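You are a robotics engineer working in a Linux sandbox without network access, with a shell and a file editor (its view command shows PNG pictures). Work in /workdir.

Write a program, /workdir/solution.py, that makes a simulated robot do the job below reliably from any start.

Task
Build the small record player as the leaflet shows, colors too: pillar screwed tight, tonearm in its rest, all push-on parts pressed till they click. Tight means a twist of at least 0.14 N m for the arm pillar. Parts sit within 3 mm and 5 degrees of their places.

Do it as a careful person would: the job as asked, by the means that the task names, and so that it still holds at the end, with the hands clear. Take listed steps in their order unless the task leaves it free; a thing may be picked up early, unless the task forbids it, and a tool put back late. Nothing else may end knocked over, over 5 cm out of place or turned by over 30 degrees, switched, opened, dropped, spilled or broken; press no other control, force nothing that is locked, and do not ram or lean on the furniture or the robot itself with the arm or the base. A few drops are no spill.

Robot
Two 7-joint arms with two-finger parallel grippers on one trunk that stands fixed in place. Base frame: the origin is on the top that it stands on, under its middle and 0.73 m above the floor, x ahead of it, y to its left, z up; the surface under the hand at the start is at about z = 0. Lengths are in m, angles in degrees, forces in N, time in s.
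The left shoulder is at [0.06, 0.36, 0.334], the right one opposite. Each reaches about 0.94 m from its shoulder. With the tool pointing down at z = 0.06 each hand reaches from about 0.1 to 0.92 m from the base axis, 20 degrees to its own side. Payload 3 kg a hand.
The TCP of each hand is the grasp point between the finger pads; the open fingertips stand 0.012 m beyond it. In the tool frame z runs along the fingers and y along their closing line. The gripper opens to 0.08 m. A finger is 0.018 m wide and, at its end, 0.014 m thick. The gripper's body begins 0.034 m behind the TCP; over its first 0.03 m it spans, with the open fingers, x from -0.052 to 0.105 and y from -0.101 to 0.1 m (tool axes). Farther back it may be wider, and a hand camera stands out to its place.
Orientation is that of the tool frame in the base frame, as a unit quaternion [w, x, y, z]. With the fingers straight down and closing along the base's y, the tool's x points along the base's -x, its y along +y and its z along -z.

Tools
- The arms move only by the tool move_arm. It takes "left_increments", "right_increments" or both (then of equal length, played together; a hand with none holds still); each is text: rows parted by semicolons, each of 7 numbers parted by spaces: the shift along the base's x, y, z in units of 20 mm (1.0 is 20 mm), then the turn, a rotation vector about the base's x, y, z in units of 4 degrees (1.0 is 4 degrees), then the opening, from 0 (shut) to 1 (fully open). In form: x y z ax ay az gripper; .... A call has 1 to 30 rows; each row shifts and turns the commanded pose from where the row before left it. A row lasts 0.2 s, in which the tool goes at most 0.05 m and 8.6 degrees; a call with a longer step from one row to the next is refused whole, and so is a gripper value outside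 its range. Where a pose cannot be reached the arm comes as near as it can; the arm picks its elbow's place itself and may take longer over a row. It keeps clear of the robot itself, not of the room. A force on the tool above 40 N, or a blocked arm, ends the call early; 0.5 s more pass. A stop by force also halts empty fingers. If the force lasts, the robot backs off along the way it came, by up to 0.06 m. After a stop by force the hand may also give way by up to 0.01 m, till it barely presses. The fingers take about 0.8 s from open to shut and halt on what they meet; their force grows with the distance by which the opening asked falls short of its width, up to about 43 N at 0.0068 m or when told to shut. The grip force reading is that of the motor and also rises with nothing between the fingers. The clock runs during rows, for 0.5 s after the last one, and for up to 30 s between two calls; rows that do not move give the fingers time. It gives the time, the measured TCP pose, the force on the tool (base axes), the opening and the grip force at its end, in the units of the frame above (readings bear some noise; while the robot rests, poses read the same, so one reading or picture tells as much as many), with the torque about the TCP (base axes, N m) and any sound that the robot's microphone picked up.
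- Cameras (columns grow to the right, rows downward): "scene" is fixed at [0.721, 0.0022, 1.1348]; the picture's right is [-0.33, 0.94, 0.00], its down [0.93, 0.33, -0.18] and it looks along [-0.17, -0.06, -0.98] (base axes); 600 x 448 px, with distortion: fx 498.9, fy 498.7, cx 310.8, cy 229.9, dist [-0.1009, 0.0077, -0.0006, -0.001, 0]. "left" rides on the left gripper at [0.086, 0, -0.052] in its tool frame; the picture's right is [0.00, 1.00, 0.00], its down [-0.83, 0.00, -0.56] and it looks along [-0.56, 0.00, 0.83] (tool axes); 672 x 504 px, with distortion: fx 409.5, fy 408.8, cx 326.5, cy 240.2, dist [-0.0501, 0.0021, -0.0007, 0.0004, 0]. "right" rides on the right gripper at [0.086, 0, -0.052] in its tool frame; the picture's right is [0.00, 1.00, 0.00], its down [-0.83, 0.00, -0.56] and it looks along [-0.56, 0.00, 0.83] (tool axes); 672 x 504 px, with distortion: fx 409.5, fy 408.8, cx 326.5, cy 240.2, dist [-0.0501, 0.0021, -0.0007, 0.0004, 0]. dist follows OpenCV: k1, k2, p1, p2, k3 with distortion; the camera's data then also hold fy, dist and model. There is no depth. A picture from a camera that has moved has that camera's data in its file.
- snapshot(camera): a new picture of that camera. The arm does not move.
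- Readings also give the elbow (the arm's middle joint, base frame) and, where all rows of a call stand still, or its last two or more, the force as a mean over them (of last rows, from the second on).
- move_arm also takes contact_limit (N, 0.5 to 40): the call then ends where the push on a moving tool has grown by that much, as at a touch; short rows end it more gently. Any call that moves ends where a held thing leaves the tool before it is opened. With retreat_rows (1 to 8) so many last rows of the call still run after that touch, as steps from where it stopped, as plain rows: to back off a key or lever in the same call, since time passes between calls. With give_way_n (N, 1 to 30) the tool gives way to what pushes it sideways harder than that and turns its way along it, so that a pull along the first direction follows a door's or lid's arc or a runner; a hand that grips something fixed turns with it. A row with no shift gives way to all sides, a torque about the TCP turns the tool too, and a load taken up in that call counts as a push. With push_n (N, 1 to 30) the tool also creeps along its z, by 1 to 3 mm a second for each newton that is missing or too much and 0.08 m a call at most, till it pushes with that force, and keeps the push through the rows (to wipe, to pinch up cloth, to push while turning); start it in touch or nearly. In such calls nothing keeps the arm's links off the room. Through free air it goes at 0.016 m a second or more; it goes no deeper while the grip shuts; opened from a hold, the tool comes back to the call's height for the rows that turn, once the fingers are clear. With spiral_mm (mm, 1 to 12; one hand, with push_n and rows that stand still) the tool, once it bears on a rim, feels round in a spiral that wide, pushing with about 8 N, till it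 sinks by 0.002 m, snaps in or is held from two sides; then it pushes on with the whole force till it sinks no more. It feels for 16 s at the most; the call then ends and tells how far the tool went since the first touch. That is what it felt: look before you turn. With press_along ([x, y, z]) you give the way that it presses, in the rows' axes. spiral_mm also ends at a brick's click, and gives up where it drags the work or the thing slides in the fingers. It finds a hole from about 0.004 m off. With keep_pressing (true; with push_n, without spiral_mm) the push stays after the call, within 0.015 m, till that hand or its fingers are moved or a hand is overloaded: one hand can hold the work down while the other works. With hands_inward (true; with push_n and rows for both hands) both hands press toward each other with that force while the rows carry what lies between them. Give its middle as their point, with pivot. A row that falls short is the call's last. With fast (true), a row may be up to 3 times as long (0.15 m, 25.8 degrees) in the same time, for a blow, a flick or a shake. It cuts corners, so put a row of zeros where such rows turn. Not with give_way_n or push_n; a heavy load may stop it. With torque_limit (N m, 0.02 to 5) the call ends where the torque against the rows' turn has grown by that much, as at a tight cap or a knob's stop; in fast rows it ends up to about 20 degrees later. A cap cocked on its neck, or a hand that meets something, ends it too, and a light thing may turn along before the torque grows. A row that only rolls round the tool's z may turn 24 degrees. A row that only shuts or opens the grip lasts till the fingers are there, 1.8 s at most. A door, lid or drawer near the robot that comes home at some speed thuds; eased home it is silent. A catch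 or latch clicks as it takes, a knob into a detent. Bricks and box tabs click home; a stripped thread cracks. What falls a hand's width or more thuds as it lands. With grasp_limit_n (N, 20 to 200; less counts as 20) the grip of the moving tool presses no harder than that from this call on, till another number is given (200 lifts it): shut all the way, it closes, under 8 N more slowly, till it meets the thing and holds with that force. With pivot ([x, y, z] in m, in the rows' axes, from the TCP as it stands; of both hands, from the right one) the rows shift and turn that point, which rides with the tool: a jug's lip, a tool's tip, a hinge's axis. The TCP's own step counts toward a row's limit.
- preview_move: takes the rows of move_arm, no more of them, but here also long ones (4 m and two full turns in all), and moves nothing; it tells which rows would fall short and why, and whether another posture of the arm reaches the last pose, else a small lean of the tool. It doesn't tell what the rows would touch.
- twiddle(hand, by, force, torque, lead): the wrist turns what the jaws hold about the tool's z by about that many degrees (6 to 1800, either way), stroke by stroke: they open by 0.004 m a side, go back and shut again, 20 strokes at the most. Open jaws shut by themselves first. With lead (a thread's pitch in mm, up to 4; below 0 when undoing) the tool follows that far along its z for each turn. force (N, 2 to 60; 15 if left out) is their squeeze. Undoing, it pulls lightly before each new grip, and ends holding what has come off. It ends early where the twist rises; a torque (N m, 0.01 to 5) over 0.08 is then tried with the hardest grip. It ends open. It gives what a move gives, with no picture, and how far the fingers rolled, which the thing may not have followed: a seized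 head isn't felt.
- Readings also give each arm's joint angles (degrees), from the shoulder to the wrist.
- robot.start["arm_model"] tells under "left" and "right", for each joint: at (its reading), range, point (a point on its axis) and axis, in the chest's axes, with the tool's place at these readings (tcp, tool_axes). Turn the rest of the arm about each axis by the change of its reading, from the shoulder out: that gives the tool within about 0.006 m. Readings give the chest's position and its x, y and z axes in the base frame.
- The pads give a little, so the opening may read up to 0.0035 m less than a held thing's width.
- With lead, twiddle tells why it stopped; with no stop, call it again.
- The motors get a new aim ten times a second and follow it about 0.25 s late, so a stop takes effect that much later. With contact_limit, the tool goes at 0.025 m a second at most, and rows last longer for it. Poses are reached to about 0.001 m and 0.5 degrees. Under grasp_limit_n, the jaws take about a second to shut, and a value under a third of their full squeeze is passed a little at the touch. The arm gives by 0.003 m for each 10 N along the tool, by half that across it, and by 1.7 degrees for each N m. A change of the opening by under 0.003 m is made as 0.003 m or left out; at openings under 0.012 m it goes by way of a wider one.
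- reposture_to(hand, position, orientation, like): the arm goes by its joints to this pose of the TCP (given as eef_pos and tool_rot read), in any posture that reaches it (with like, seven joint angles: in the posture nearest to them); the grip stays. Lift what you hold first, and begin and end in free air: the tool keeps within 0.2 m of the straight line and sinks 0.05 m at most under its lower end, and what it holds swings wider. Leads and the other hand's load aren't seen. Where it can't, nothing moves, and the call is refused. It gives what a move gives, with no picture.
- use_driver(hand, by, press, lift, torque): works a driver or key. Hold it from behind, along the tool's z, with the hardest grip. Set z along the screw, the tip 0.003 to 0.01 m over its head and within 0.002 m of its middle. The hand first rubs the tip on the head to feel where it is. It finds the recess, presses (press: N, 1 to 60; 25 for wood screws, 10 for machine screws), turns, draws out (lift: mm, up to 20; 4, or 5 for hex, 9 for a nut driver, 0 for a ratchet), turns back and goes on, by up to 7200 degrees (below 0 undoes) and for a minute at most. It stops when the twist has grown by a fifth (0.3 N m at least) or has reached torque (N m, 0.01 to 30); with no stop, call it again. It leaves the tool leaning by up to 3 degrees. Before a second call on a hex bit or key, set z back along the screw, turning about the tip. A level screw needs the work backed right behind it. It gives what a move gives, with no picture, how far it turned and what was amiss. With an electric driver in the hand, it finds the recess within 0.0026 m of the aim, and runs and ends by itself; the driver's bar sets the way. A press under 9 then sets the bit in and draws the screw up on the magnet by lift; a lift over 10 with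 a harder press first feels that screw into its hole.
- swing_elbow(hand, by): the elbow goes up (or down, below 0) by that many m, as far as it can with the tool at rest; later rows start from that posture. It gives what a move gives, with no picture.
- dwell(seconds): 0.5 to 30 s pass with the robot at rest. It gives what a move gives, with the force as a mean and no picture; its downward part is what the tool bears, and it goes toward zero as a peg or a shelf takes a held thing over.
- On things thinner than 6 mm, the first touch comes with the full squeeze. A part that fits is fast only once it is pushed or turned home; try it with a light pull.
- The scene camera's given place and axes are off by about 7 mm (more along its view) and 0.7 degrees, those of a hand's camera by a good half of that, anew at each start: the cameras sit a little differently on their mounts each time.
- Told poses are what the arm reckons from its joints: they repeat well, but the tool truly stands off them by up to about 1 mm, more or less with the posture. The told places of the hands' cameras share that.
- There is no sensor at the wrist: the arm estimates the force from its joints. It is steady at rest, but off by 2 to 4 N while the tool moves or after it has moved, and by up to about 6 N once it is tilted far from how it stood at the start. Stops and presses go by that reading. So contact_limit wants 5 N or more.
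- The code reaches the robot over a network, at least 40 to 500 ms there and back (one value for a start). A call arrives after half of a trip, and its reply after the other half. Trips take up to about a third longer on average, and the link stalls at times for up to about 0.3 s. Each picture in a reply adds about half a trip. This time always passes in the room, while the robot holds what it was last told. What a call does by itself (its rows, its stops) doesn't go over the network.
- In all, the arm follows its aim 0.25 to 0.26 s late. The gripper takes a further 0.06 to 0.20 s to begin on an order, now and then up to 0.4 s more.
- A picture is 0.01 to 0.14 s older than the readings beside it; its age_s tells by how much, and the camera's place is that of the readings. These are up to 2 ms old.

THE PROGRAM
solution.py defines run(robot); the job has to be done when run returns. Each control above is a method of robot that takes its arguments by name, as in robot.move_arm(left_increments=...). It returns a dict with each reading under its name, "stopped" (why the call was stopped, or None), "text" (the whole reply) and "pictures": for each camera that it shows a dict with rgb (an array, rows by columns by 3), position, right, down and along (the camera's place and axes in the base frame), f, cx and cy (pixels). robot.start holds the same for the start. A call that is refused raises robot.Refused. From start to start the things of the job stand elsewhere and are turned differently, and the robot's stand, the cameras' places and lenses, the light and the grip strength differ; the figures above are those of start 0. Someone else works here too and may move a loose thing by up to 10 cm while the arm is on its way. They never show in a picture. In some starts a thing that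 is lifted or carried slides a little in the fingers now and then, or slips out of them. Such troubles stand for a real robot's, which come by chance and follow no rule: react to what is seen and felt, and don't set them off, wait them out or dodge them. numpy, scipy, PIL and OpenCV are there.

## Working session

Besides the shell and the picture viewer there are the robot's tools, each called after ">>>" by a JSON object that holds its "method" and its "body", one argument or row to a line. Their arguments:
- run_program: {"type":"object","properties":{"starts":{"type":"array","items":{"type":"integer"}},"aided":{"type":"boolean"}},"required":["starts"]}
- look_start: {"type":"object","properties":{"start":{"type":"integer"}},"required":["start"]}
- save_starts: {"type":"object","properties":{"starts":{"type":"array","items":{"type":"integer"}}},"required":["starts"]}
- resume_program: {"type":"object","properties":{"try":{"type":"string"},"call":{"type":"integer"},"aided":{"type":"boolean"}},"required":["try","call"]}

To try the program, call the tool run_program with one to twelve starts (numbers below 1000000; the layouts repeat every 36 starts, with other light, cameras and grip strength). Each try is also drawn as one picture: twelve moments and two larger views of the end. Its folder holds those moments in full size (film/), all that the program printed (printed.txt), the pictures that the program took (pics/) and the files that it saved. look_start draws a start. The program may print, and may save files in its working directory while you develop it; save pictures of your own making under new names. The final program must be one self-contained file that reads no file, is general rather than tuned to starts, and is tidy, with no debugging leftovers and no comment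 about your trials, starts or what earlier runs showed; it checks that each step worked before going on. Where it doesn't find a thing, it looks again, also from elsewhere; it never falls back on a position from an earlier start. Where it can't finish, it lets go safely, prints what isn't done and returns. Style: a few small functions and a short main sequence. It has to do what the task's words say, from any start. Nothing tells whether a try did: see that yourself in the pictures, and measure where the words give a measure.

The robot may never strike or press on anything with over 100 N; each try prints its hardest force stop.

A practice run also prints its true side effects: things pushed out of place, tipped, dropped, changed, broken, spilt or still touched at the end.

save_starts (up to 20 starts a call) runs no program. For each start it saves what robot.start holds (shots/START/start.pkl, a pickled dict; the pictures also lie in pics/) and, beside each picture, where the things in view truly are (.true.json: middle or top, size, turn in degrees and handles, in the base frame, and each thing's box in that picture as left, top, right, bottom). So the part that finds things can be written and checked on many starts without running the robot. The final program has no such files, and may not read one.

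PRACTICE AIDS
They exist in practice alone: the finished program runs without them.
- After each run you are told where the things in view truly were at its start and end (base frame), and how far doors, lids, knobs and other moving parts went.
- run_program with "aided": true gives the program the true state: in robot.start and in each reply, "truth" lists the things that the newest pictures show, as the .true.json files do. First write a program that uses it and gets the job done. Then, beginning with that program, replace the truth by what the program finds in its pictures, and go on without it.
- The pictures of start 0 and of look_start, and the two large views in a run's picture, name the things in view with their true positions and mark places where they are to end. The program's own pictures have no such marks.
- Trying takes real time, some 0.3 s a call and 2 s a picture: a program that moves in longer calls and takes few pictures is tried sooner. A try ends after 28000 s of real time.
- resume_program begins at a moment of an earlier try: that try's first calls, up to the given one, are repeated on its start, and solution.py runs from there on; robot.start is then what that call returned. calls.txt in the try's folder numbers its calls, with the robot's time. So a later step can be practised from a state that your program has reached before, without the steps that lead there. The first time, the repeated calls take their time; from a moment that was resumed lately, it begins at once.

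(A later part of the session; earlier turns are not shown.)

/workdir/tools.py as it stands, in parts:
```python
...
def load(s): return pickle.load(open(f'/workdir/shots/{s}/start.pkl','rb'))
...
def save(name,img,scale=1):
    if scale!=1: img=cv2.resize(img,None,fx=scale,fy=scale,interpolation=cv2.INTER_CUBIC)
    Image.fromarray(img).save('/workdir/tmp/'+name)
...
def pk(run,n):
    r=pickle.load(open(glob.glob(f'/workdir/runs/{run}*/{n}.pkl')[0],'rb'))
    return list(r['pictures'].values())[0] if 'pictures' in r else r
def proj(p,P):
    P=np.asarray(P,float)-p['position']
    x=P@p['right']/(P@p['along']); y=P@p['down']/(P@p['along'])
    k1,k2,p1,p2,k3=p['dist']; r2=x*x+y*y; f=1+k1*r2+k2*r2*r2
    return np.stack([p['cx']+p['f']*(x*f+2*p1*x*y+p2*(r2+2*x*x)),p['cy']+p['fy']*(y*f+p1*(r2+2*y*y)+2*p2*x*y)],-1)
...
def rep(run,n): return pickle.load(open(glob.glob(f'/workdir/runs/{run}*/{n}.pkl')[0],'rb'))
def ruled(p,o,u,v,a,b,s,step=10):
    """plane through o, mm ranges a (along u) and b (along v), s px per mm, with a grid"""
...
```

View /workdir/tmp/a.png

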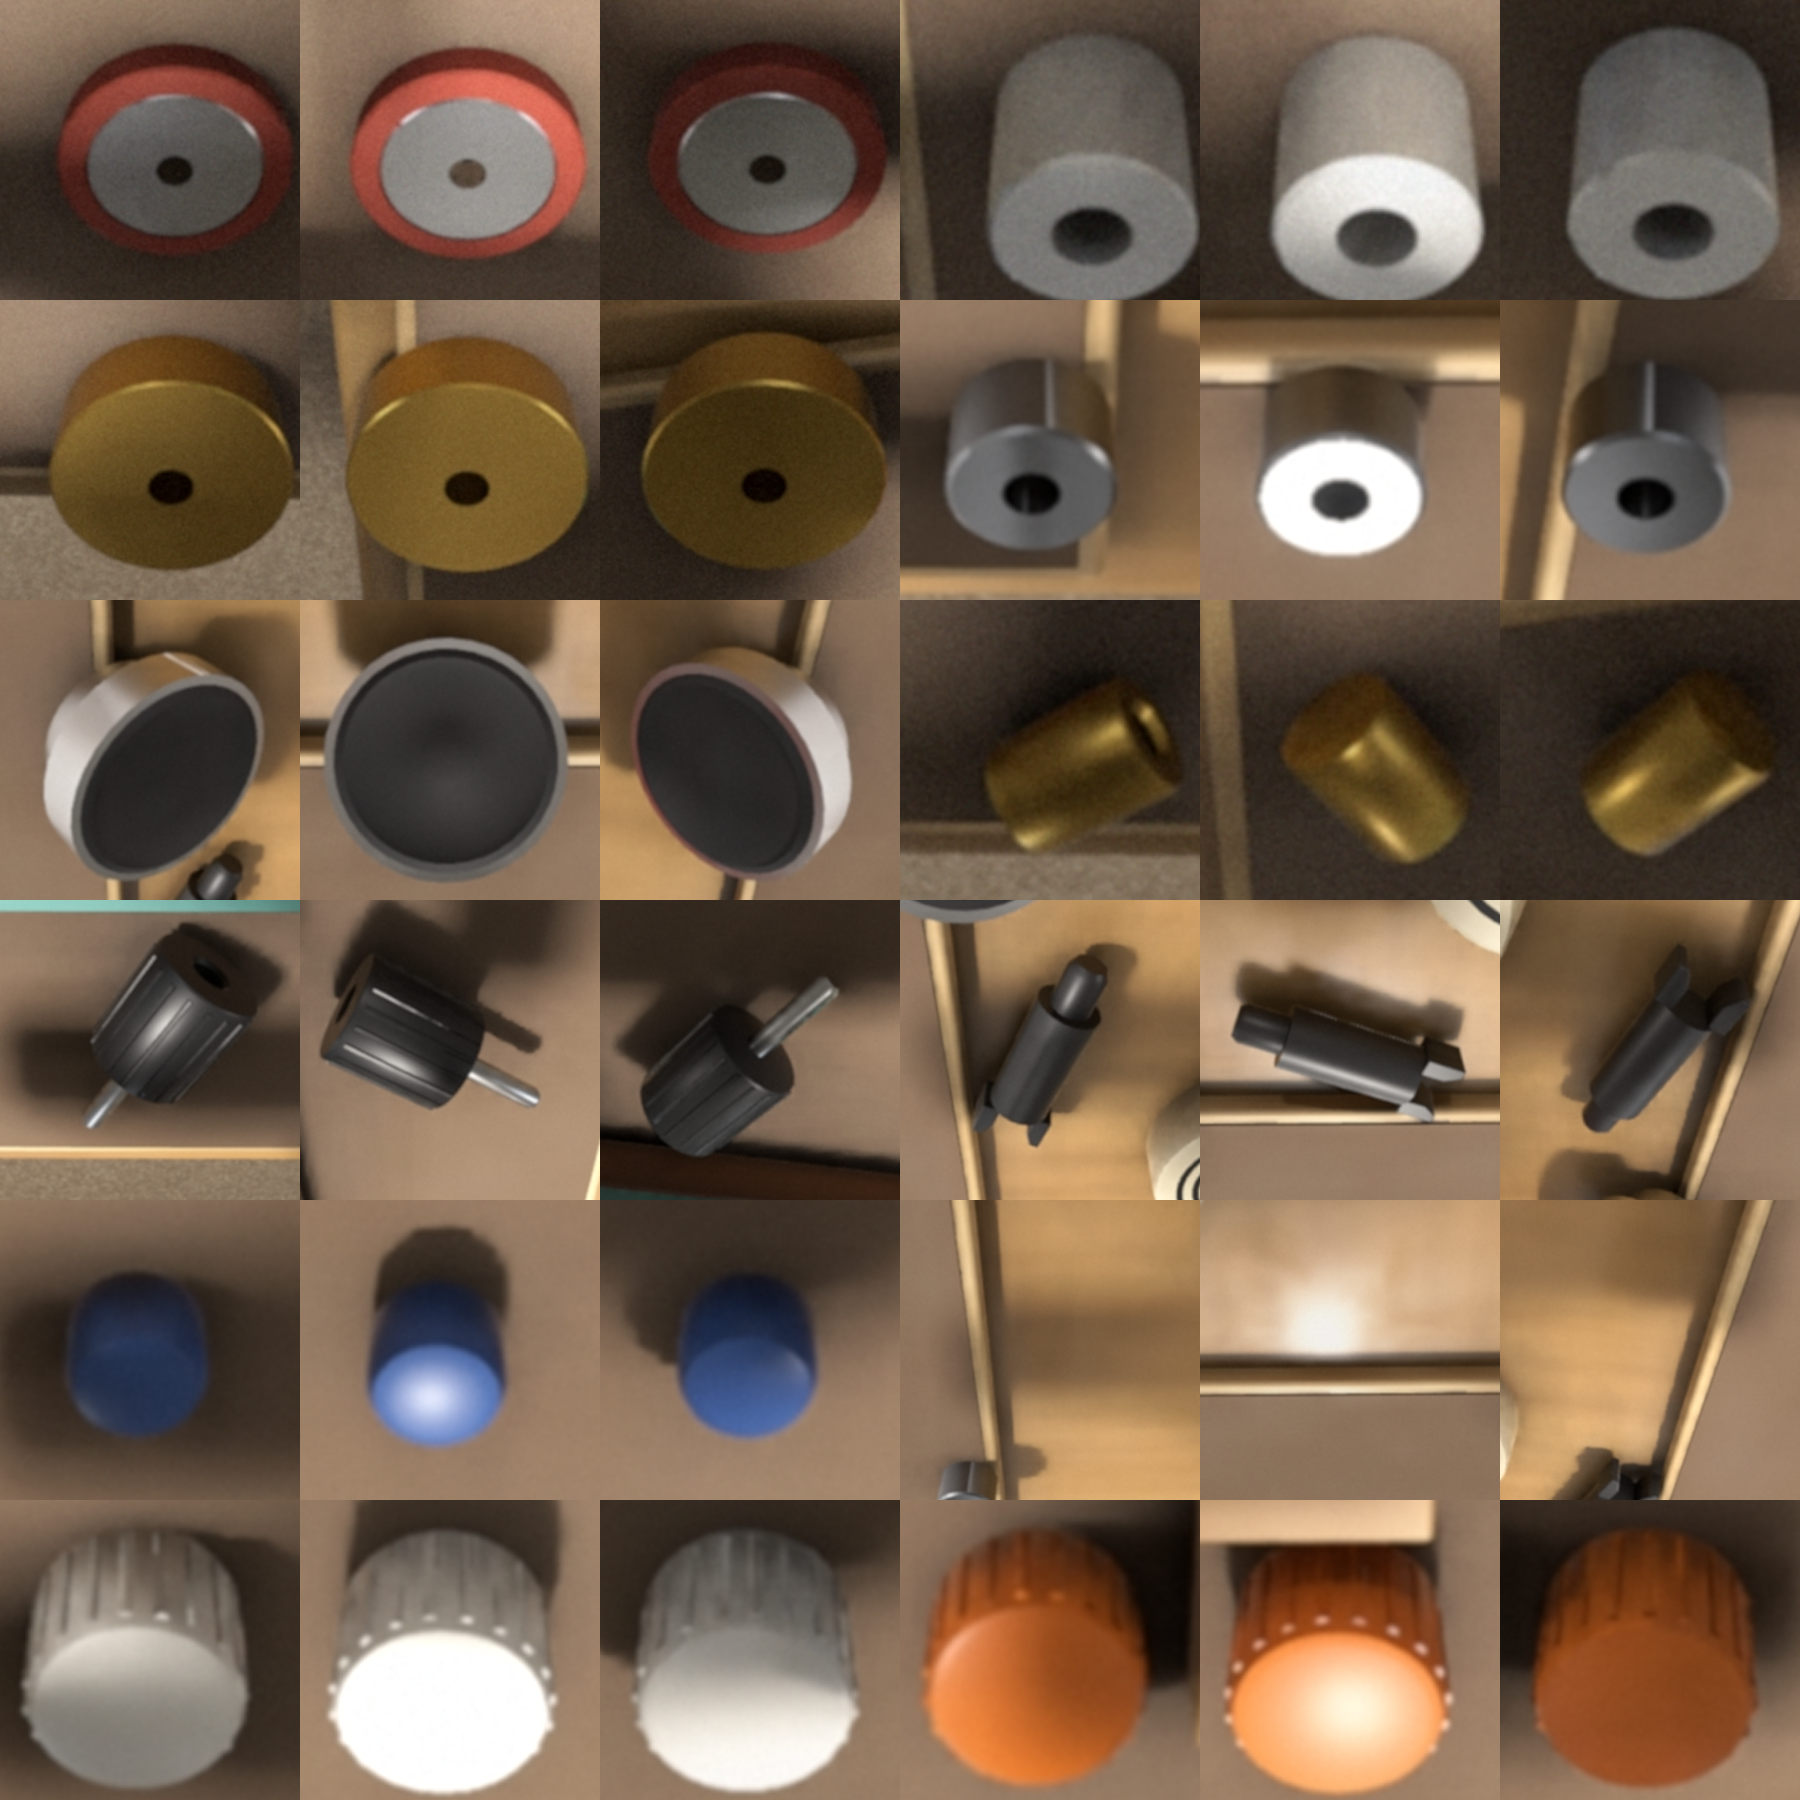

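View /workdir/tmp/b.png

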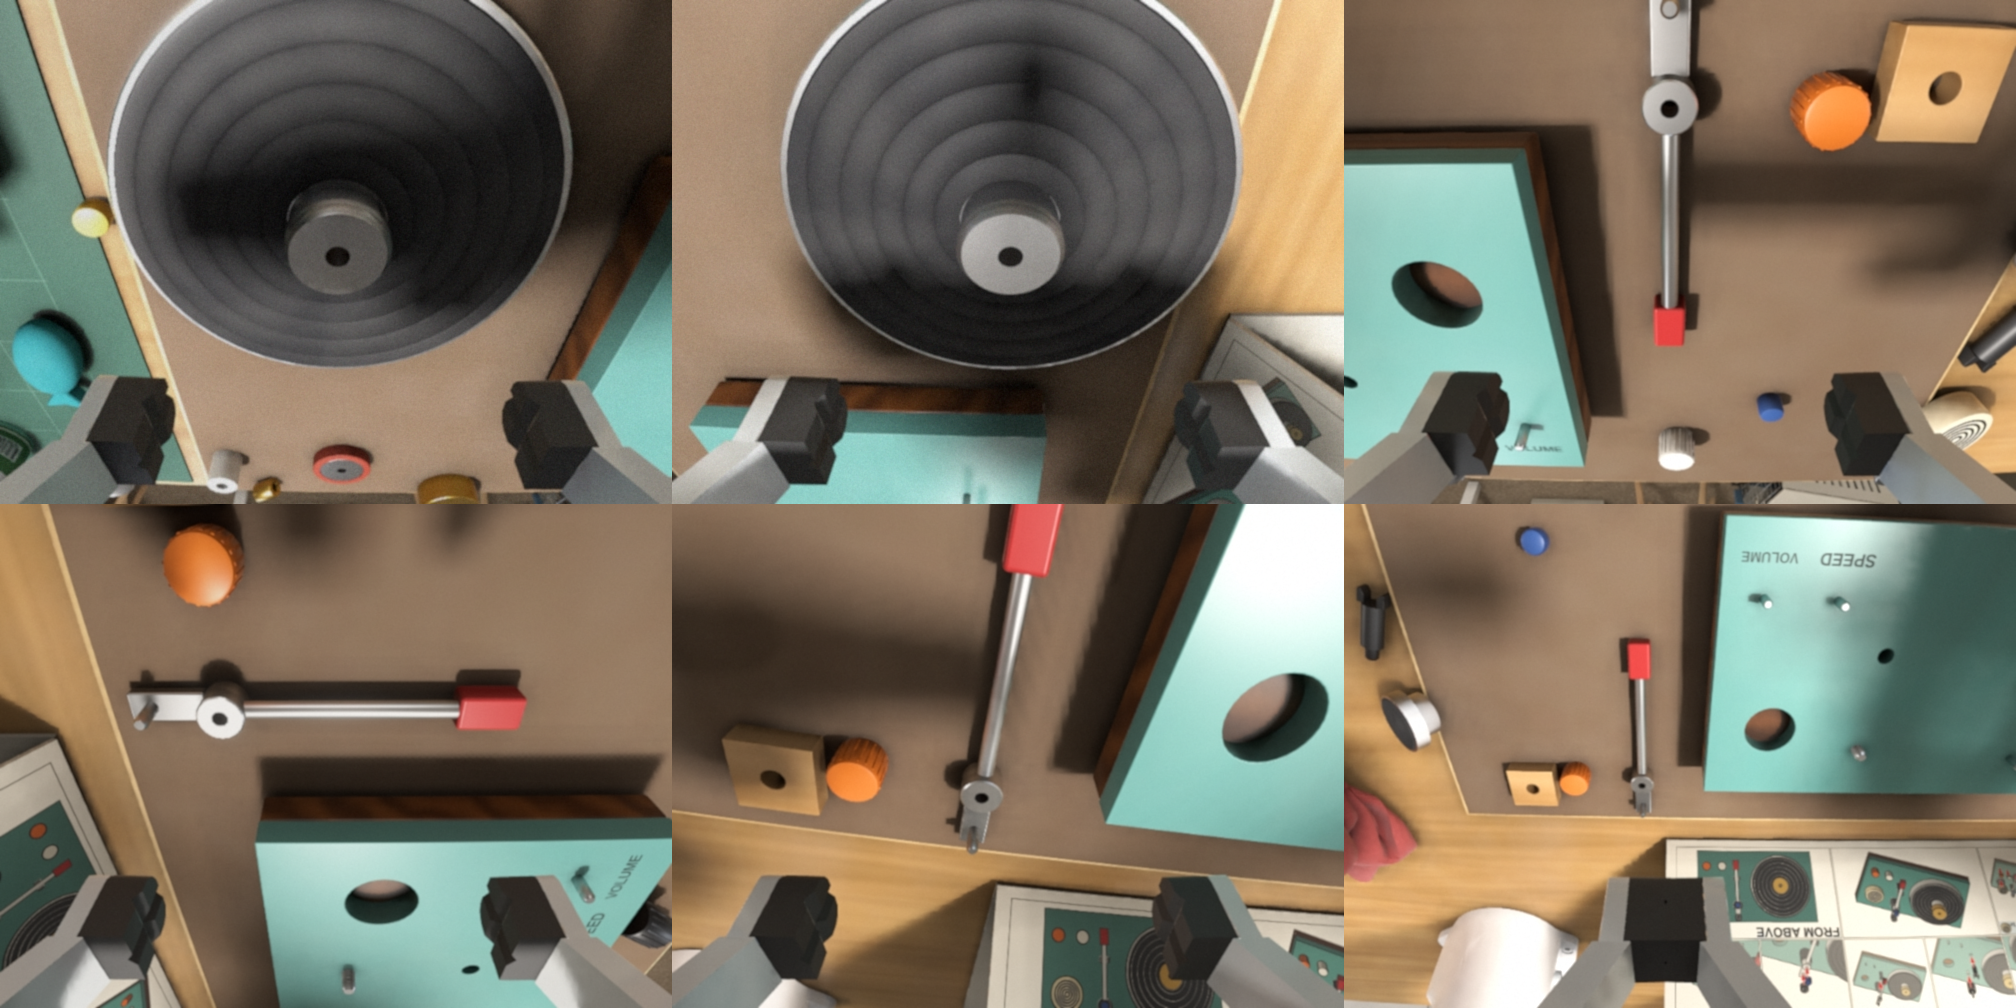

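```bash
cd /workdir; rm tmp/*.png; cat >> tools.py <<'E'
def toolpose(p):
    C=np.array([[0,1,0],[-.8271,0,-.5621],[-.5621,0,.8271]]).T
    R=np.array([p['right'],p['down'],p['along']]).T@C.T
    return p['position']-R@[0.086,0,-0.052],R
E
python3 -c "
from tools import *
print(rep('006','hand_3').keys())
p=pk('006','hand_3'); o,R=toolpose(pk('006','shut'))
a=ruled(p,o,R[:,0],R[:,2],(-80,120),(-170,30),3.5)
p=pk('006','hand_4'); o,R=toolpose(pk('006','w20'))
b=ruled(p,o,R[:,1],R[:,2],(-120,120),(-170,30),3.5)
save('a.png',np.hstack([a,b]))
g=lambda n,x0,x1:np.clip(pk('006',n)['rgb'][360:500,x0:x1].astype(float)**0.6*11,0,255).astype(np.uint8)
save('b.png',np.hstack([g('kit_tonearm_4_1',60,200),g('w20',190,440),g('shut',250,400)]),2.6)
"
```

```text
dict_keys(['stopped', 'text', 'taken', 'truth', 'pictures'])
```

View /workdir/tmp/a.png

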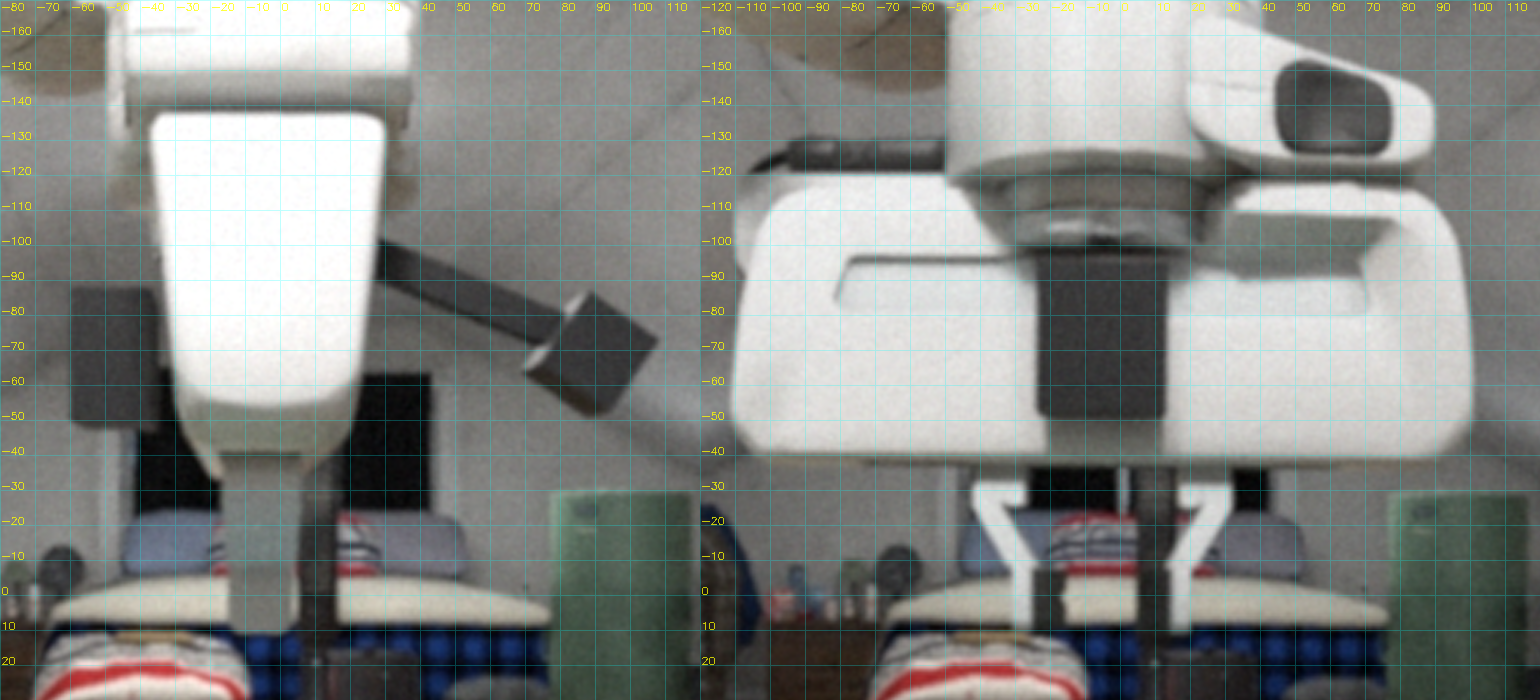

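View /workdir/tmp/b.png

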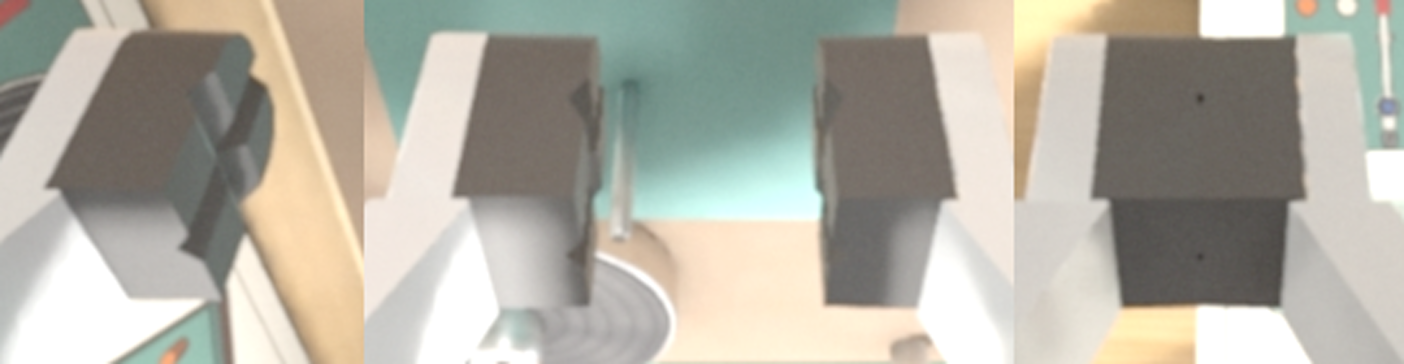

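```bash
cd /workdir
mkdir -p src; cat > src/a_geometry.py <<'E'
"""Builds the small record player of the leaflet.  Lengths are in mm, angles in degrees, poses are 4 x 4 frames."""
import itertools

import cv2
import numpy as np
from numpy.linalg import inv, norm
from scipy.spatial import ConvexHull
from scipy.spatial.transform import Rotation

RANDOM = np.random.default_rng(0)
UP = np.array([0.0, 0.0, 1.0])


# ---------------------------------------------------------------- frames and shapes

def frame(place=(0, 0, 0), turn=(0, 0, 0)):
    result = np.eye(4)
    result[:3, :3] = cv2.Rodrigues(np.radians(np.array(turn, float)))[0]
    result[:3, 3] = place
    return result


def shift(x=0, y=0, z=0):
    return frame((x, y, z))


def spin(x=0, y=0, z=0):
    return frame(turn=(x, y, z))


def turn_of(pose):
    return Rotation.from_matrix(pose[:3, :3]).as_rotvec(degrees=True)


def apply(pose, points):
    return np.asarray(points, float) @ pose[:3, :3].T + pose[:3, 3]


def unit(vectors):
    return vectors / (norm(vectors, axis=-1, keepdims=True) + 1e-12)


def nudged(pose, step, about):
    """The pose shifted by step[:3] and turned by step[3:] about a point, in base axes."""
    return frame(about + step[:3], step[3:]) @ shift(*-about) @ pose


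def lathe(colour, *rings, at=np.eye(4)):
    """A convex round solid from (radius, height) pairs."""
    sides = 4 * int(np.clip(max(r for r, _ in rings) * 0.7, 5, 24))
    angles = np.arange(sides) * 2 * np.pi / sides
    return colour, apply(at, [(r * np.cos(a), r * np.sin(a), z) for r, z in rings for a in angles])


def rod(colour, radius, low, high, at=np.eye(4)):
    return lathe(colour, (radius, low), (radius, high), at=at)


def spot(colour, radius, height, at=np.eye(4)):
    """A disc drawn on a face: the mouth of a hole, or an inlay."""
    return rod(colour, radius, height - 0.05, height + 0.05, at)


def box(colour, xs, ys, zs, at=np.eye(4)):
    return colour, apply(at, list(itertools.product(xs, ys, zs)))


class Shape:
    """A union of convex solids, with samples of its edges and of its skin."""

    def __init__(self, *solids, spacing=2.5):
        self.planes, edges, skin, colours = [], [], [], []
        for colour, corners in solids:
            hull = ConvexHull(corners)
            self.planes.append(np.unique(hull.equations.round(5), axis=0))
            normals = hull.equations[:, :3]
            for face, k in np.argwhere(hull.neighbors > np.arange(len(normals))[:, None]):
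                one, two = normals[face], normals[hull.neighbors[face, k]]
                a, b = corners[np.delete(hull.simplices[face], k)]
                if one @ two < 0.99999 and norm(b - a) > 0.3:
                    count = max(1, round(norm(b - a) / spacing))
                    edges += [(a + (b - a) * (i + 0.5) / count, (b - a) / count, one, two) for i in range(count)]
            triangles = corners[hull.simplices]
            areas = norm(np.cross(*(triangles[:, 1:] - triangles[:, :1]).transpose(1, 0, 2)), axis=1)
            faces = RANDOM.choice(len(areas), int(hull.area / spacing ** 2) + 1, p=areas / areas.sum())
            mix = RANDOM.dirichlet((1, 1, 1), len(faces))
            skin += list(zip(np.einsum("nk,nkd->nd", mix, triangles[faces]), normals[faces]))
            colours += [colour] * len(faces)
        self.edges, self.skin, self.colours = np.array(edges), np.array(skin), np.array(colours)
        self.points = np.vstack([self.edges[:, 0], self.skin[:, 0]])
        self.middle = (self.points.min(0) + self.points.max(0)) / 2
        self.reach = norm(self.points - self.middle, axis=1).max()

    def hides(self, points, eye):
        """Which points this shape hides from the eye (all in its own frame)."""
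        hidden = np.zeros(len(points), bool)
        near = norm(np.cross(self.middle - eye, unit(points - eye)), axis=1) < self.reach
        for planes in self.planes if near.any() else ():
            start = points[near] @ planes[:, :3].T + planes[:, 3] + 0.1
            rate = (eye - points[near]) @ planes[:, :3].T + 1e-9
            enter = np.where(rate < 0, -start / rate, 0).max(1)
            hidden[near] |= enter < np.where(rate > 0, -start / rate, 1).min(1)
        return hidden
E
cat > src/c_vision.py <<'E'


# ---------------------------------------------------------------- pictures

def sample(image, pixels):
    flat = pixels.reshape(-1, 2).astype(np.float32)
    rows = np.resize(flat, (len(flat) // 1000 + 1, 1000, 2))
    values = cv2.remap(image, rows, None, cv2.INTER_LINEAR)
    return values.reshape(-1, *image.shape[2:])[:len(flat)].reshape(pixels.shape[:-1] + image.shape[2:])


class View:
    """One picture of a hand's camera, with its edge and colour maps."""

    def __init__(self, picture, lens, opening):
        self.lens, self.opening, self.picture = lens, opening, picture
        self.told = np.eye(4)
        self.told[:3, :3] = Rotation.from_matrix(np.transpose([picture[k] for k in ("right", "down", "along")])).as_matrix()
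        self.told[:3, 3] = np.array(picture["position"]) * 1000
        self.tool = self.told @ inv(MOUNT)
        self.size = np.array(picture["rgb"].shape[1::-1])
        rgb = cv2.GaussianBlur(picture["rgb"].astype(np.float32), (0, 0), 0.8)
        self.logs = np.log(rgb + 4)
        root = np.log(rgb + 40)
        mixed = root - 0.6 * root.mean(2, keepdims=True)
        across, down = (cv2.Scharr(mixed, -1, *order) / 32 for order in ((1, 0), (0, 1)))
        self.edges = np.dstack([(across ** 2 + down ** 2).sum(2), (across ** 2 - down ** 2).sum(2),
                                2 * (across * down).sum(2)])
        self.grain = 3 * float(np.median(self.edges[..., 0])) + 0.006 ** 2

    @property
    def camera(self):
        return self.told @ self.lens.error

    def project(self, points):
        """Pixels of points; those out of the picture get a place far outside it."""
        local = apply(inv(self.camera), points)
        x, y = (np.clip(local[..., k] / np.maximum(local[..., 2], 1), -1.5, 1.5) for k in (0, 1))
        k1, k2, p1, p2, k3 = self.picture["dist"]
        r2 = x * x + y * y
        scale = 1 + r2 * (k1 + r2 * (k2 + r2 * k3))
        return np.stack([self.picture["cx"] + self.picture["f"] * (x * scale + 2 * p1 * x * y + p2 * (r2 + 2 * x * x)),
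                         self.picture["cy"] + self.picture["fy"] * (y * scale + 2 * p2 * x * y + p1 * (r2 + 2 * y * y))], -1)

    def shows(self, points, things):
        """Which points are in the picture, and not behind a finger or one of the (shape, pose) things."""
        pixels = self.project(points)
        seen = ((pixels > 4) & (pixels < self.size - 5)).all(-1)
        for shape, pose in [*things, *fingers(self.tool, self.opening)]:
            back = inv(pose)
            seen[seen] = ~shape.hides(apply(back, points[seen]), apply(back, self.camera[:3, 3]))
        return seen


class Outline:
    """The visible edges of a shape in a view, and what the picture holds across each of them."""

    def __init__(self, shape, pose, view, things, span):
        point, along, one, two = shape.edges.transpose(1, 0, 2)
        sight = unit(apply(inv(pose), view.camera[:3, 3]) - point)
        first, second = (sight * one).sum(1), (sight * two).sum(1)
        sharp = (one * two).sum(1) < 0.8
        drawn = np.where(sharp, np.maximum(first, second) > 0, first * second < 0)
        points, along = apply(pose, point[drawn]), along[drawn] @ pose[:3, :3].T
        seen = view.shows(points, [(shape, pose), *things])
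        self.view, self.points, along = view, points[seen], along[seen]
        self.pixels = view.project(self.points)
        tangent = view.project(self.points + along / 2) - view.project(self.points - along / 2)
        self.weight = np.minimum(norm(tangent, axis=1), 8) * np.where((first * second < 0)[drawn][seen], 1, 0.6)
        self.normal = unit(tangent[:, ::-1] * (1, -1))
        self.gain = ((view.project(self.points[:, None] + np.eye(3) * 0.1) - self.pixels[:, None]) * self.normal[:, None]).sum(2) * 10
        self.offsets = np.arange(-span, span + 0.1, 0.5)
        line = self.pixels[:, None] + self.offsets[:, None] * self.normal[:, None]
        total, even, odd = np.moveaxis(sum(sample(view.edges, line + k * tangent[:, None]) for k in (-0.33, 0, 0.33)) / 3, -1, 0)
        nx, ny = self.normal.T[:, :, None]
        aligned = even * (nx * nx - ny * ny) + odd * 2 * nx * ny
        self.match = aligned / (total + view.grain)
        self.strength = np.sqrt(np.maximum(aligned, 0))

    def slopes(self, about, axes=np.eye(3)):
        """Pixels moved across each edge for a mm of shift or a degree of turn of the shape about a point."""
        return np.hstack([self.gain @ axes, np.radians(np.cross(self.points - about, self.gain)) @ axes])

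    def misses(self, window):
        """How far the nearest clear edge of the picture lies from each sample, and how much that counts."""
        peak = self.strength[:, 1:-1]
        before, after = self.strength[:, :-2], self.strength[:, 2:]
        merit = (peak >= before) * (peak > after) * np.maximum(self.match[:, 1:-1], 0) * peak ** 0.3
        rows, best = np.arange(len(peak)), (merit * np.exp(-0.5 * (self.offsets[1:-1] / window) ** 2)).argmax(1)
        a, b, c = before[rows, best], peak[rows, best], after[rows, best]
        miss = self.offsets[best + 1] + np.clip(0.25 * (a - c) / (a - 2 * b + c - 1e-9), -0.3, 0.3)
        clear = (merit[rows, best] > 0) * self.match[rows, best + 1] ** 2
        return miss, self.weight / 8 * clear / (1 + (miss / window) ** 2) ** 2


class Lens:
    """What is learned about one hand's camera: the error of its mounting and its colour cast."""

    def __init__(self):
        self.error, self.cast = np.eye(4), np.zeros(3)
E
cat > src/b_kit.py <<'E'


MOUNT = frame((86, 0, -52)) @ spin(y=-34.2) @ spin(z=90)
FINGER = Shape(box("", (-9.3, 9.3), (0, 14), (-6.5, 12.2)),
               ("", np.array([(x, y, z) for x in (-10, 10) for y, z in ((8, -6), (14, -6), (18, -34), (27, -34))], float)), spacing=4)


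def fingers(tool, opening):
    return [(FINGER, tool @ spin(z=side) @ shift(y=opening / 2)) for side in (0, 180)]
E
cat > dev.py <<'E'
import glob
exec(''.join(open(f).read() for f in sorted(glob.glob('/workdir/src/[a-y]_*.py'))))
from tools import pk, rep, save, grid, load, truth, ruled, warp, plinth as true_plinth
def draw(view,items,things=(),crop=None,scale=1,size=None):
    im=view.picture['rgb']; o=np.zeros(2)
    if crop is not None:
        c=view.project(np.array(crop[0],float)); r=int(crop[1]*view.picture['f']/norm(view.camera[:3,3]-crop[0]))
        o=np.round(c)-r; im=cv2.getRectSubPix(im,(2*r+1,2*r+1),tuple(np.round(c).astype(float))); scale=size/(2*r+1)
    im=cv2.resize(im,(size,size) if crop is not None else None,fx=scale,fy=scale,interpolation=cv2.INTER_CUBIC)
    im=(255*(im/255.)**0.75).astype(np.uint8)
    for shape,pose in items:
        for p in Outline(shape,pose,view,things,2).pixels:
            q=(p-o+0.5)*scale-0.5; cv2.circle(im,(int(q[0]*8),int(q[1]*8)),6,(255,0,255),-1,cv2.LINE_AA,3)
    return im
E
python3 -c "
from dev import *
p=pk('005','v07'); print(View(p,Lens(),80).tool.round(4)); print(inv(View(load(0)['pictures']['left'],Lens(),80).told)[:3,:3].round(4))
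a=ruled(p,[0.466,-0.05,0.045],[0,1,0],[1,0,0],(-180,180),(-110,110),4)
save('a.png',a)
# triangulate hand-picked plinth features
import tools
from scipy.optimize import least_squares
F={'corner+y-x':[('v07',530,39),('v08',555,76),('v00',125.5,161)],'corner+y+x':[('v07',467,301),('v08',456,416)],'spindle':[('v07',114,244),('v09',346,446),('v00',456,72)],'foot':[('v07',153,194),('v09',340,330),('v00',435,34)],'motor':[('v07',78,127),('v09',273,258),('v00',463.5,120)],'idler':[('v07',117.5,115),('v09',345,247),('v00',424.5,130)],'stud':[('v07',333,120),('v08',235,207),('v00',252,118)],'hole':[('v07',331.5,218),('v08',258,325)],'speed':[('v07',386,266),('v08',339,389)],'vol':[('v07',448,265),('v08',427,387)]}
for k,l in F.items():
    r=least_squares(lambda P:np.concatenate([tools.proj(pk('005',n),P)-(u,v) for n,u,v in l]),[0.45,0,0.05]); print(k,((r.x-[0.466,-0.05,0])*1000).round(1),np.abs(r.fun).max().round(1))
"
```

```text
[[-1.000000e+00  1.000000e-04 -4.900000e-03  4.196439e+02]
 [ 1.000000e-04  1.000000e+00 -7.000000e-04  1.253600e+00]
 [ 4.900000e-03 -7.000000e-04 -1.000000e+00  2.496787e+02]
 [ 0.000000e+00  0.000000e+00  0.000000e+00  1.000000e+00]]
[[-1.000e-03  1.000e+00  5.000e-04]
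 [ 8.268e-01  5.000e-04  5.625e-01]
 [ 5.625e-01  1.000e-03 -8.268e-01]]
corner+y-x [-100.2  169.    45.3] 0.9
corner+y+x [101.3 169.7  46.9] 0.6
spindle [  0.5 -72.8 107.8] 1.1
foot [  1.9 -72.8  45.3] 0.9
motor [ -53.4 -101.9   58.9] 1.4
idler [-61.  -73.4  61.6] 1.0
stud [-55.1  54.9  57.6] 0.4
hole [20.6 54.6 45.9] 0.2
speed [54.1 95.7 59.9] 0.3
vol [ 53.5 142.2  59.5] 0.4
```

View /workdir/tmp/a.png

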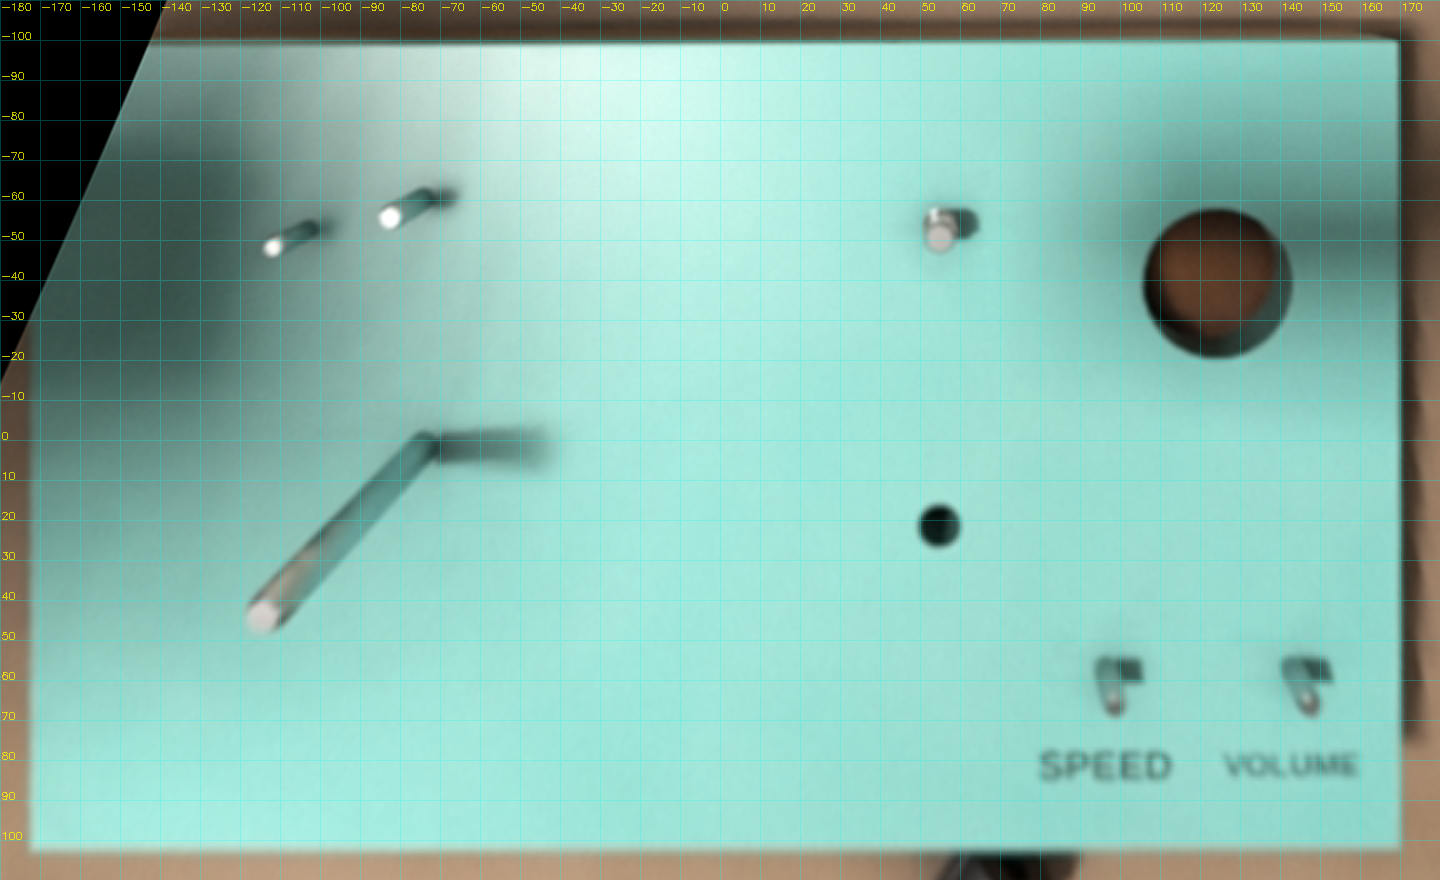

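```bash
cd /workdir; python3 -c "
from dev import *
L=[]
for i in list(range(38))+[72,73]:
    s=load(i)
    for h in ('left','right'):
        T=np.eye(4); q=s[h+'_tool_rot']; T[:3,:3]=Rotation.from_quat(q,scalar_first=True).as_matrix(); T[:3,3]=np.array(s[h+'_eef_pos'])*1000
        E=inv(T)@View(s['pictures'][h],Lens(),80).tool; L.append([*E[:3,3],*turn_of(E)])
print(np.mean(L,0).round(3),np.std(L,0).round(3))
"
cat > src/e_arm.py <<'E'


# ---------------------------------------------------------------- arms

DOWN = spin(y=180)


class Arm:
    """One arm: its kinematics, its moves and its camera."""

    def __init__(self, robot, name):
        self.robot, self.name, self.lens = robot, name, Lens()
        self.side = 1 if name == "left" else -1
        model = robot.start["arm_model"][name]
        chest = np.array(robot.start["chest position"]) * 1000
        self.zero, self.limits = np.array(model["at"]), np.array(model["range"])
        self.axes, self.anchors = unit(np.array(model["axis"])), np.array(model["point"]) * 1000 + chest
        self.home = shift(*(np.array(model["tcp"]) * 1000 + chest))
        self.home[:3, :3] = Rotation.from_matrix(np.transpose(model["tool_axes"])).as_matrix()
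        self.read(robot.start)
        self.grip = self.opening

    def read(self, reply):
        self.reply = reply
        self.tool = shift(*np.array(reply[self.name + "_eef_pos"]) * 1000)
        self.tool[:3, :3] = Rotation.from_quat(np.roll(reply[self.name + "_tool_rot"], -1)).as_matrix()
        self.joints = np.array(reply[self.name + "_joint angles"])
        self.opening = reply[self.name + "_gripper_width"] * 1000
        self.force = np.array(reply[self.name + "_wrist_force"])
        return reply

    def rows(self, poses, wait=0):
        """The rows of move_arm that lead through these poses and then stand still for a while."""
        rows, last = [], self.tool
        for pose in poses:
            step = np.r_[(pose - last)[:3, 3] / 20, turn_of(pose @ inv(last)) / 4]
            count = int(max(1, np.ceil(norm(step[:3]) / 2), np.ceil(norm(step[3:]) / 2)))
            rows, last = rows + [step / count] * count, pose
        return [" ".join("%.4f" % v for v in (*row, np.clip(self.grip / 80, 0, 1))) for row in rows + [np.zeros(6)] * wait]

    def move(self, *poses, grip=None, wait=0, **options):
        self.grip = self.grip if grip is None else grip
        rows = self.rows(poses, wait)
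        for k in range(0, len(rows), 30):
            if self.read(self.robot.move_arm(**{self.name + "_increments": ";".join(rows[k:k + 30])}, **options))["stopped"]:
                break
        return self.reply["stopped"]

    def look(self):
        return View(self.robot.snapshot(camera=self.name)["pictures"][self.name], self.lens, self.opening)
E
cat > exphead.py <<'E'

import pickle, time
def keep(arm,name):
    v=arm.look(); pickle.dump(dict(v.picture,opening=arm.opening,hand=arm.name,tool=arm.tool),open(name+'.pkl','wb')); return v
def aim(p,yaw=0,tilt=0): return shift(*p)@spin(z=yaw)@DOWN@spin(y=tilt)
def brief(arm):
    r=arm.reply; skip=('time_s','chest','left' if arm.name=='right' else 'right',arm.name+'_',arm.name+' joints allow')
    return '%.1f p=%s w=%.1f F=%s T=%s | %s'%(r['time_s'],arm.tool[:3,3].round(1),arm.opening,arm.force,r[arm.name+'_wrist_torque'],' / '.join(l for l in r['text'].split('\n') if not l.startswith(skip)))
E
cat > exp1.py <<'E'
def run(robot):
    L,R=Arm(robot,'left'),Arm(robot,'right')
    c=np.array([466,-50,0.])
    L.move(aim((450,420,280))); R.move(aim((450,-450,280)))
    n=0
    for arm in (L,R):
        s=-arm.side
        for p,yaw,tilt in [((0,0,250),0,0),((0,0,250),60*s,0),((0,0,250),120*s,0),((0,0,220),179*s,0),((55,118,110),179*s,0),((55,118,110),90*s,0),((55,118,110),0,0),((-20,55,105),0,0),((-20,55,105),90*s,0),((-20,55,105),170*s,0),((-20,-85,140),170*s,0),((-20,-85,140),90*s,0),((-20,-85,140),0,0),((-55,-88,125),0,20),((60,0,220),0,25)]:
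            if arm.move(aim(c+p,yaw,tilt),wait=1): print(brief(arm)); return
            keep(arm,'c%02d'%n); n+=1
        arm.move(aim((450,430*arm.side,280)))
    arm=L
    arm.move(aim((500,200,200)),wait=2); print(brief(arm))
    t=time.time()
    for d in (0.2,0.2,0.2,-0.2,-0.2,0.5,-0.5,1,-1):
        p=arm.tool[:3,3].copy(); arm.move(shift(d,d,0)@arm.tool); print(d,(arm.tool[:3,3]-p).round(2),end='; ')
    print(time.time()-t)
    for k in range(3):
        arm.move(aim((520,150,150))); print((arm.tool[:3,3]).round(2),turn_of(arm.tool@inv(DOWN)).round(2))
    print(robot.preview_move(left_increments='0 0 0 0 0 40 1'))
    print(robot.preview_move(left_increments='0 0 0 0 0 -10 1'))
    t=time.time()
    arm.read(robot.reposture_to(hand='left',position=[0.5,0.2,0.25],orientation=list(Rotation.from_matrix(aim((0,0,0),-120,50)[:3,:3]).as_quat(scalar_first=True)))); print(brief(arm),arm.joints,time.time()-t)
    arm.read(robot.reposture_to(hand='left',position=[0.5,0.2,0.25],orientation=[0,0,1,0],like=[20,-10,0,135,0,55,20])); print(brief(arm),arm.joints,time.time()-t)
E
cat src/[a-y]_*.py exphead.py exp1.py > solution.py
```

```text
[ 0.385  0.002  0.029  0.012 -0.024  0.005] [0.4   0.399 0.245 0.051 0.055 0.053]
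```

>>> {"method": "run_program", "body": {
  "starts": [0]
}}

```text
start 0: the program ran to its end; ended at 105 s after 81 calls; force stops 0; side effects: none; picture: runs/007_start0/film.png
truly, at the start (base frame, m): idler wheel middle [0.608, -0.34, 0.014], turned 90.0 degrees; bearing bush middle [0.609, -0.425, 0.02], turned 50.0 degrees; player platter middle [0.389, -0.347, 0.031], turned 90.0 degrees; record weight middle [0.652, -0.255, 0.018], turned -91.0 degrees; kit tonearm middle [0.397, 0.172, 0.02], turned 90.0 degrees; counterweight middle [0.635, 0.34, 0.016], turned -65.0 degrees; speaker unit middle [0.416, 0.357, 0.02], turned -27.0 degrees; motor pulley middle [0.646, -0.398, 0.016], turned -144.0 degrees; arm pillar middle [0.613, 0.011, 0.023], turned 57.0 degrees; arm rest middle [0.489, 0.37, 0.008], turned 68.0 degrees; pivot cap middle [0.547, 0.237, 0.016], turned -33.0 degrees; speaker grille middle [0.576, 0.366, 0.015], turned -99.0 degrees; ribbed knob middle [0.591, 0.177, 0.019], turned 77.0 degrees; ribbed knob middle [0.356, 0.231, 0.019], turned 133.0 degrees; player plinth middle [0.466, -0.05, 0.058], turned 90.0 degrees; brown project board middle [0.481, -0.05, 0.012], turned 90.0 degrees
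truly, at the end (base frame, m): idler wheel middle [0.608, -0.34, 0.014], turned 90.0 degrees; bearing bush middle [0.609, -0.425, 0.02], turned 50.0 degrees; player platter middle [0.389, -0.347, 0.031], turned 90.0 degrees; record weight middle [0.652, -0.255, 0.018], turned -91.0 degrees; kit tonearm middle [0.397, 0.172, 0.02], turned 90.0 degrees; counterweight middle [0.635, 0.34, 0.016], turned -65.0 degrees; motor pulley middle [0.646, -0.398, 0.016], turned -144.0 degrees; idler cap middle [0.402, -0.461, 0.006], turned 35.0 degrees; arm pillar middle [0.613, 0.011, 0.023], turned 57.0 degrees; arm rest middle [0.489, 0.37, 0.008], turned 68.0 degrees; pivot cap middle [0.547, 0.237, 0.016], turned -33.0 degrees; speaker grille middle [0.576, 0.366, 0.015], turned -99.0 degrees; ribbed knob middle [0.591, 0.177, 0.019], turned 77.0 degrees; ribbed knob middle [0.356, 0.231, 0.019], turned 133.0 degrees; address label middle [0.36, -0.56, 0.077], turned 90.0 degrees; toy fish middle [0.503, -0.515, 0.013], turned 175.0 degrees
90.4 p=[500.8 200.  200. ] w=80.1 F=[-0.4 -0.5  0.9] T=[0.07, -0.08, -0.15] | 
0.2 [ 0.   0.  -0.1]; 0.2 [1.1 0.5 0. ]; 0.2 [0. 0. 0.]; -0.2 [0. 0. 0.]; -0.2 [0. 0. 0.]; 0.5 [0. 0. 0.]; -0.5 [0. 0. 0.]; 1 [ 0.4  1.3 -0.1]; -1 [-0.6 -1.5  0.1]; 5.1968677043914795
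[519.8 149.6 150.2] [ 0.23  0.11 -0.11]
[519.5 149.7 150.1] [ 0.11  0.   -0.11]
[520.5 150.5 150. ] [-0.34 -0.23 -0.11]
{'stopped': None, 'text': 'left hand would fall short: row 1 (row 1: joint 2, 7 at its end (1 is at the shoulder); short by 0.001 m and 17.0 degrees; another posture of the arm reaches the last pose)', 'left hand would fall short': 'row 1 (row 1: joint 2, 7 at its end (1 is at the shoulder); short by 0.001 m and 17.0 degrees; another posture of the arm reaches the last pose)', 'pictures': {}}
{'stopped': None, 'text': 'every row is in reach', 'every row is in reach': '', 'pictures': {}}
102.9 p=[500.1 199.9 250.2] w=80.1 F=[-0.9 -1.  -0.6] T=[0.24, -0.26, -0.21] |  [ 26.8  -1.3   8.9 138.2 -56.7  65.4 -48.8] 1.5566530227661133
105.3 p=[500.4 200.2 249.9] w=80.1 F=[-1.5  0.2  2. ] T=[-0.16, -0.05, 0.07] |  [ 1.860e+01 -7.000e+00  1.300e+00  1.399e+02  1.000e-01  4.720e+01
  2.010e+01] 2.974682569503784
```

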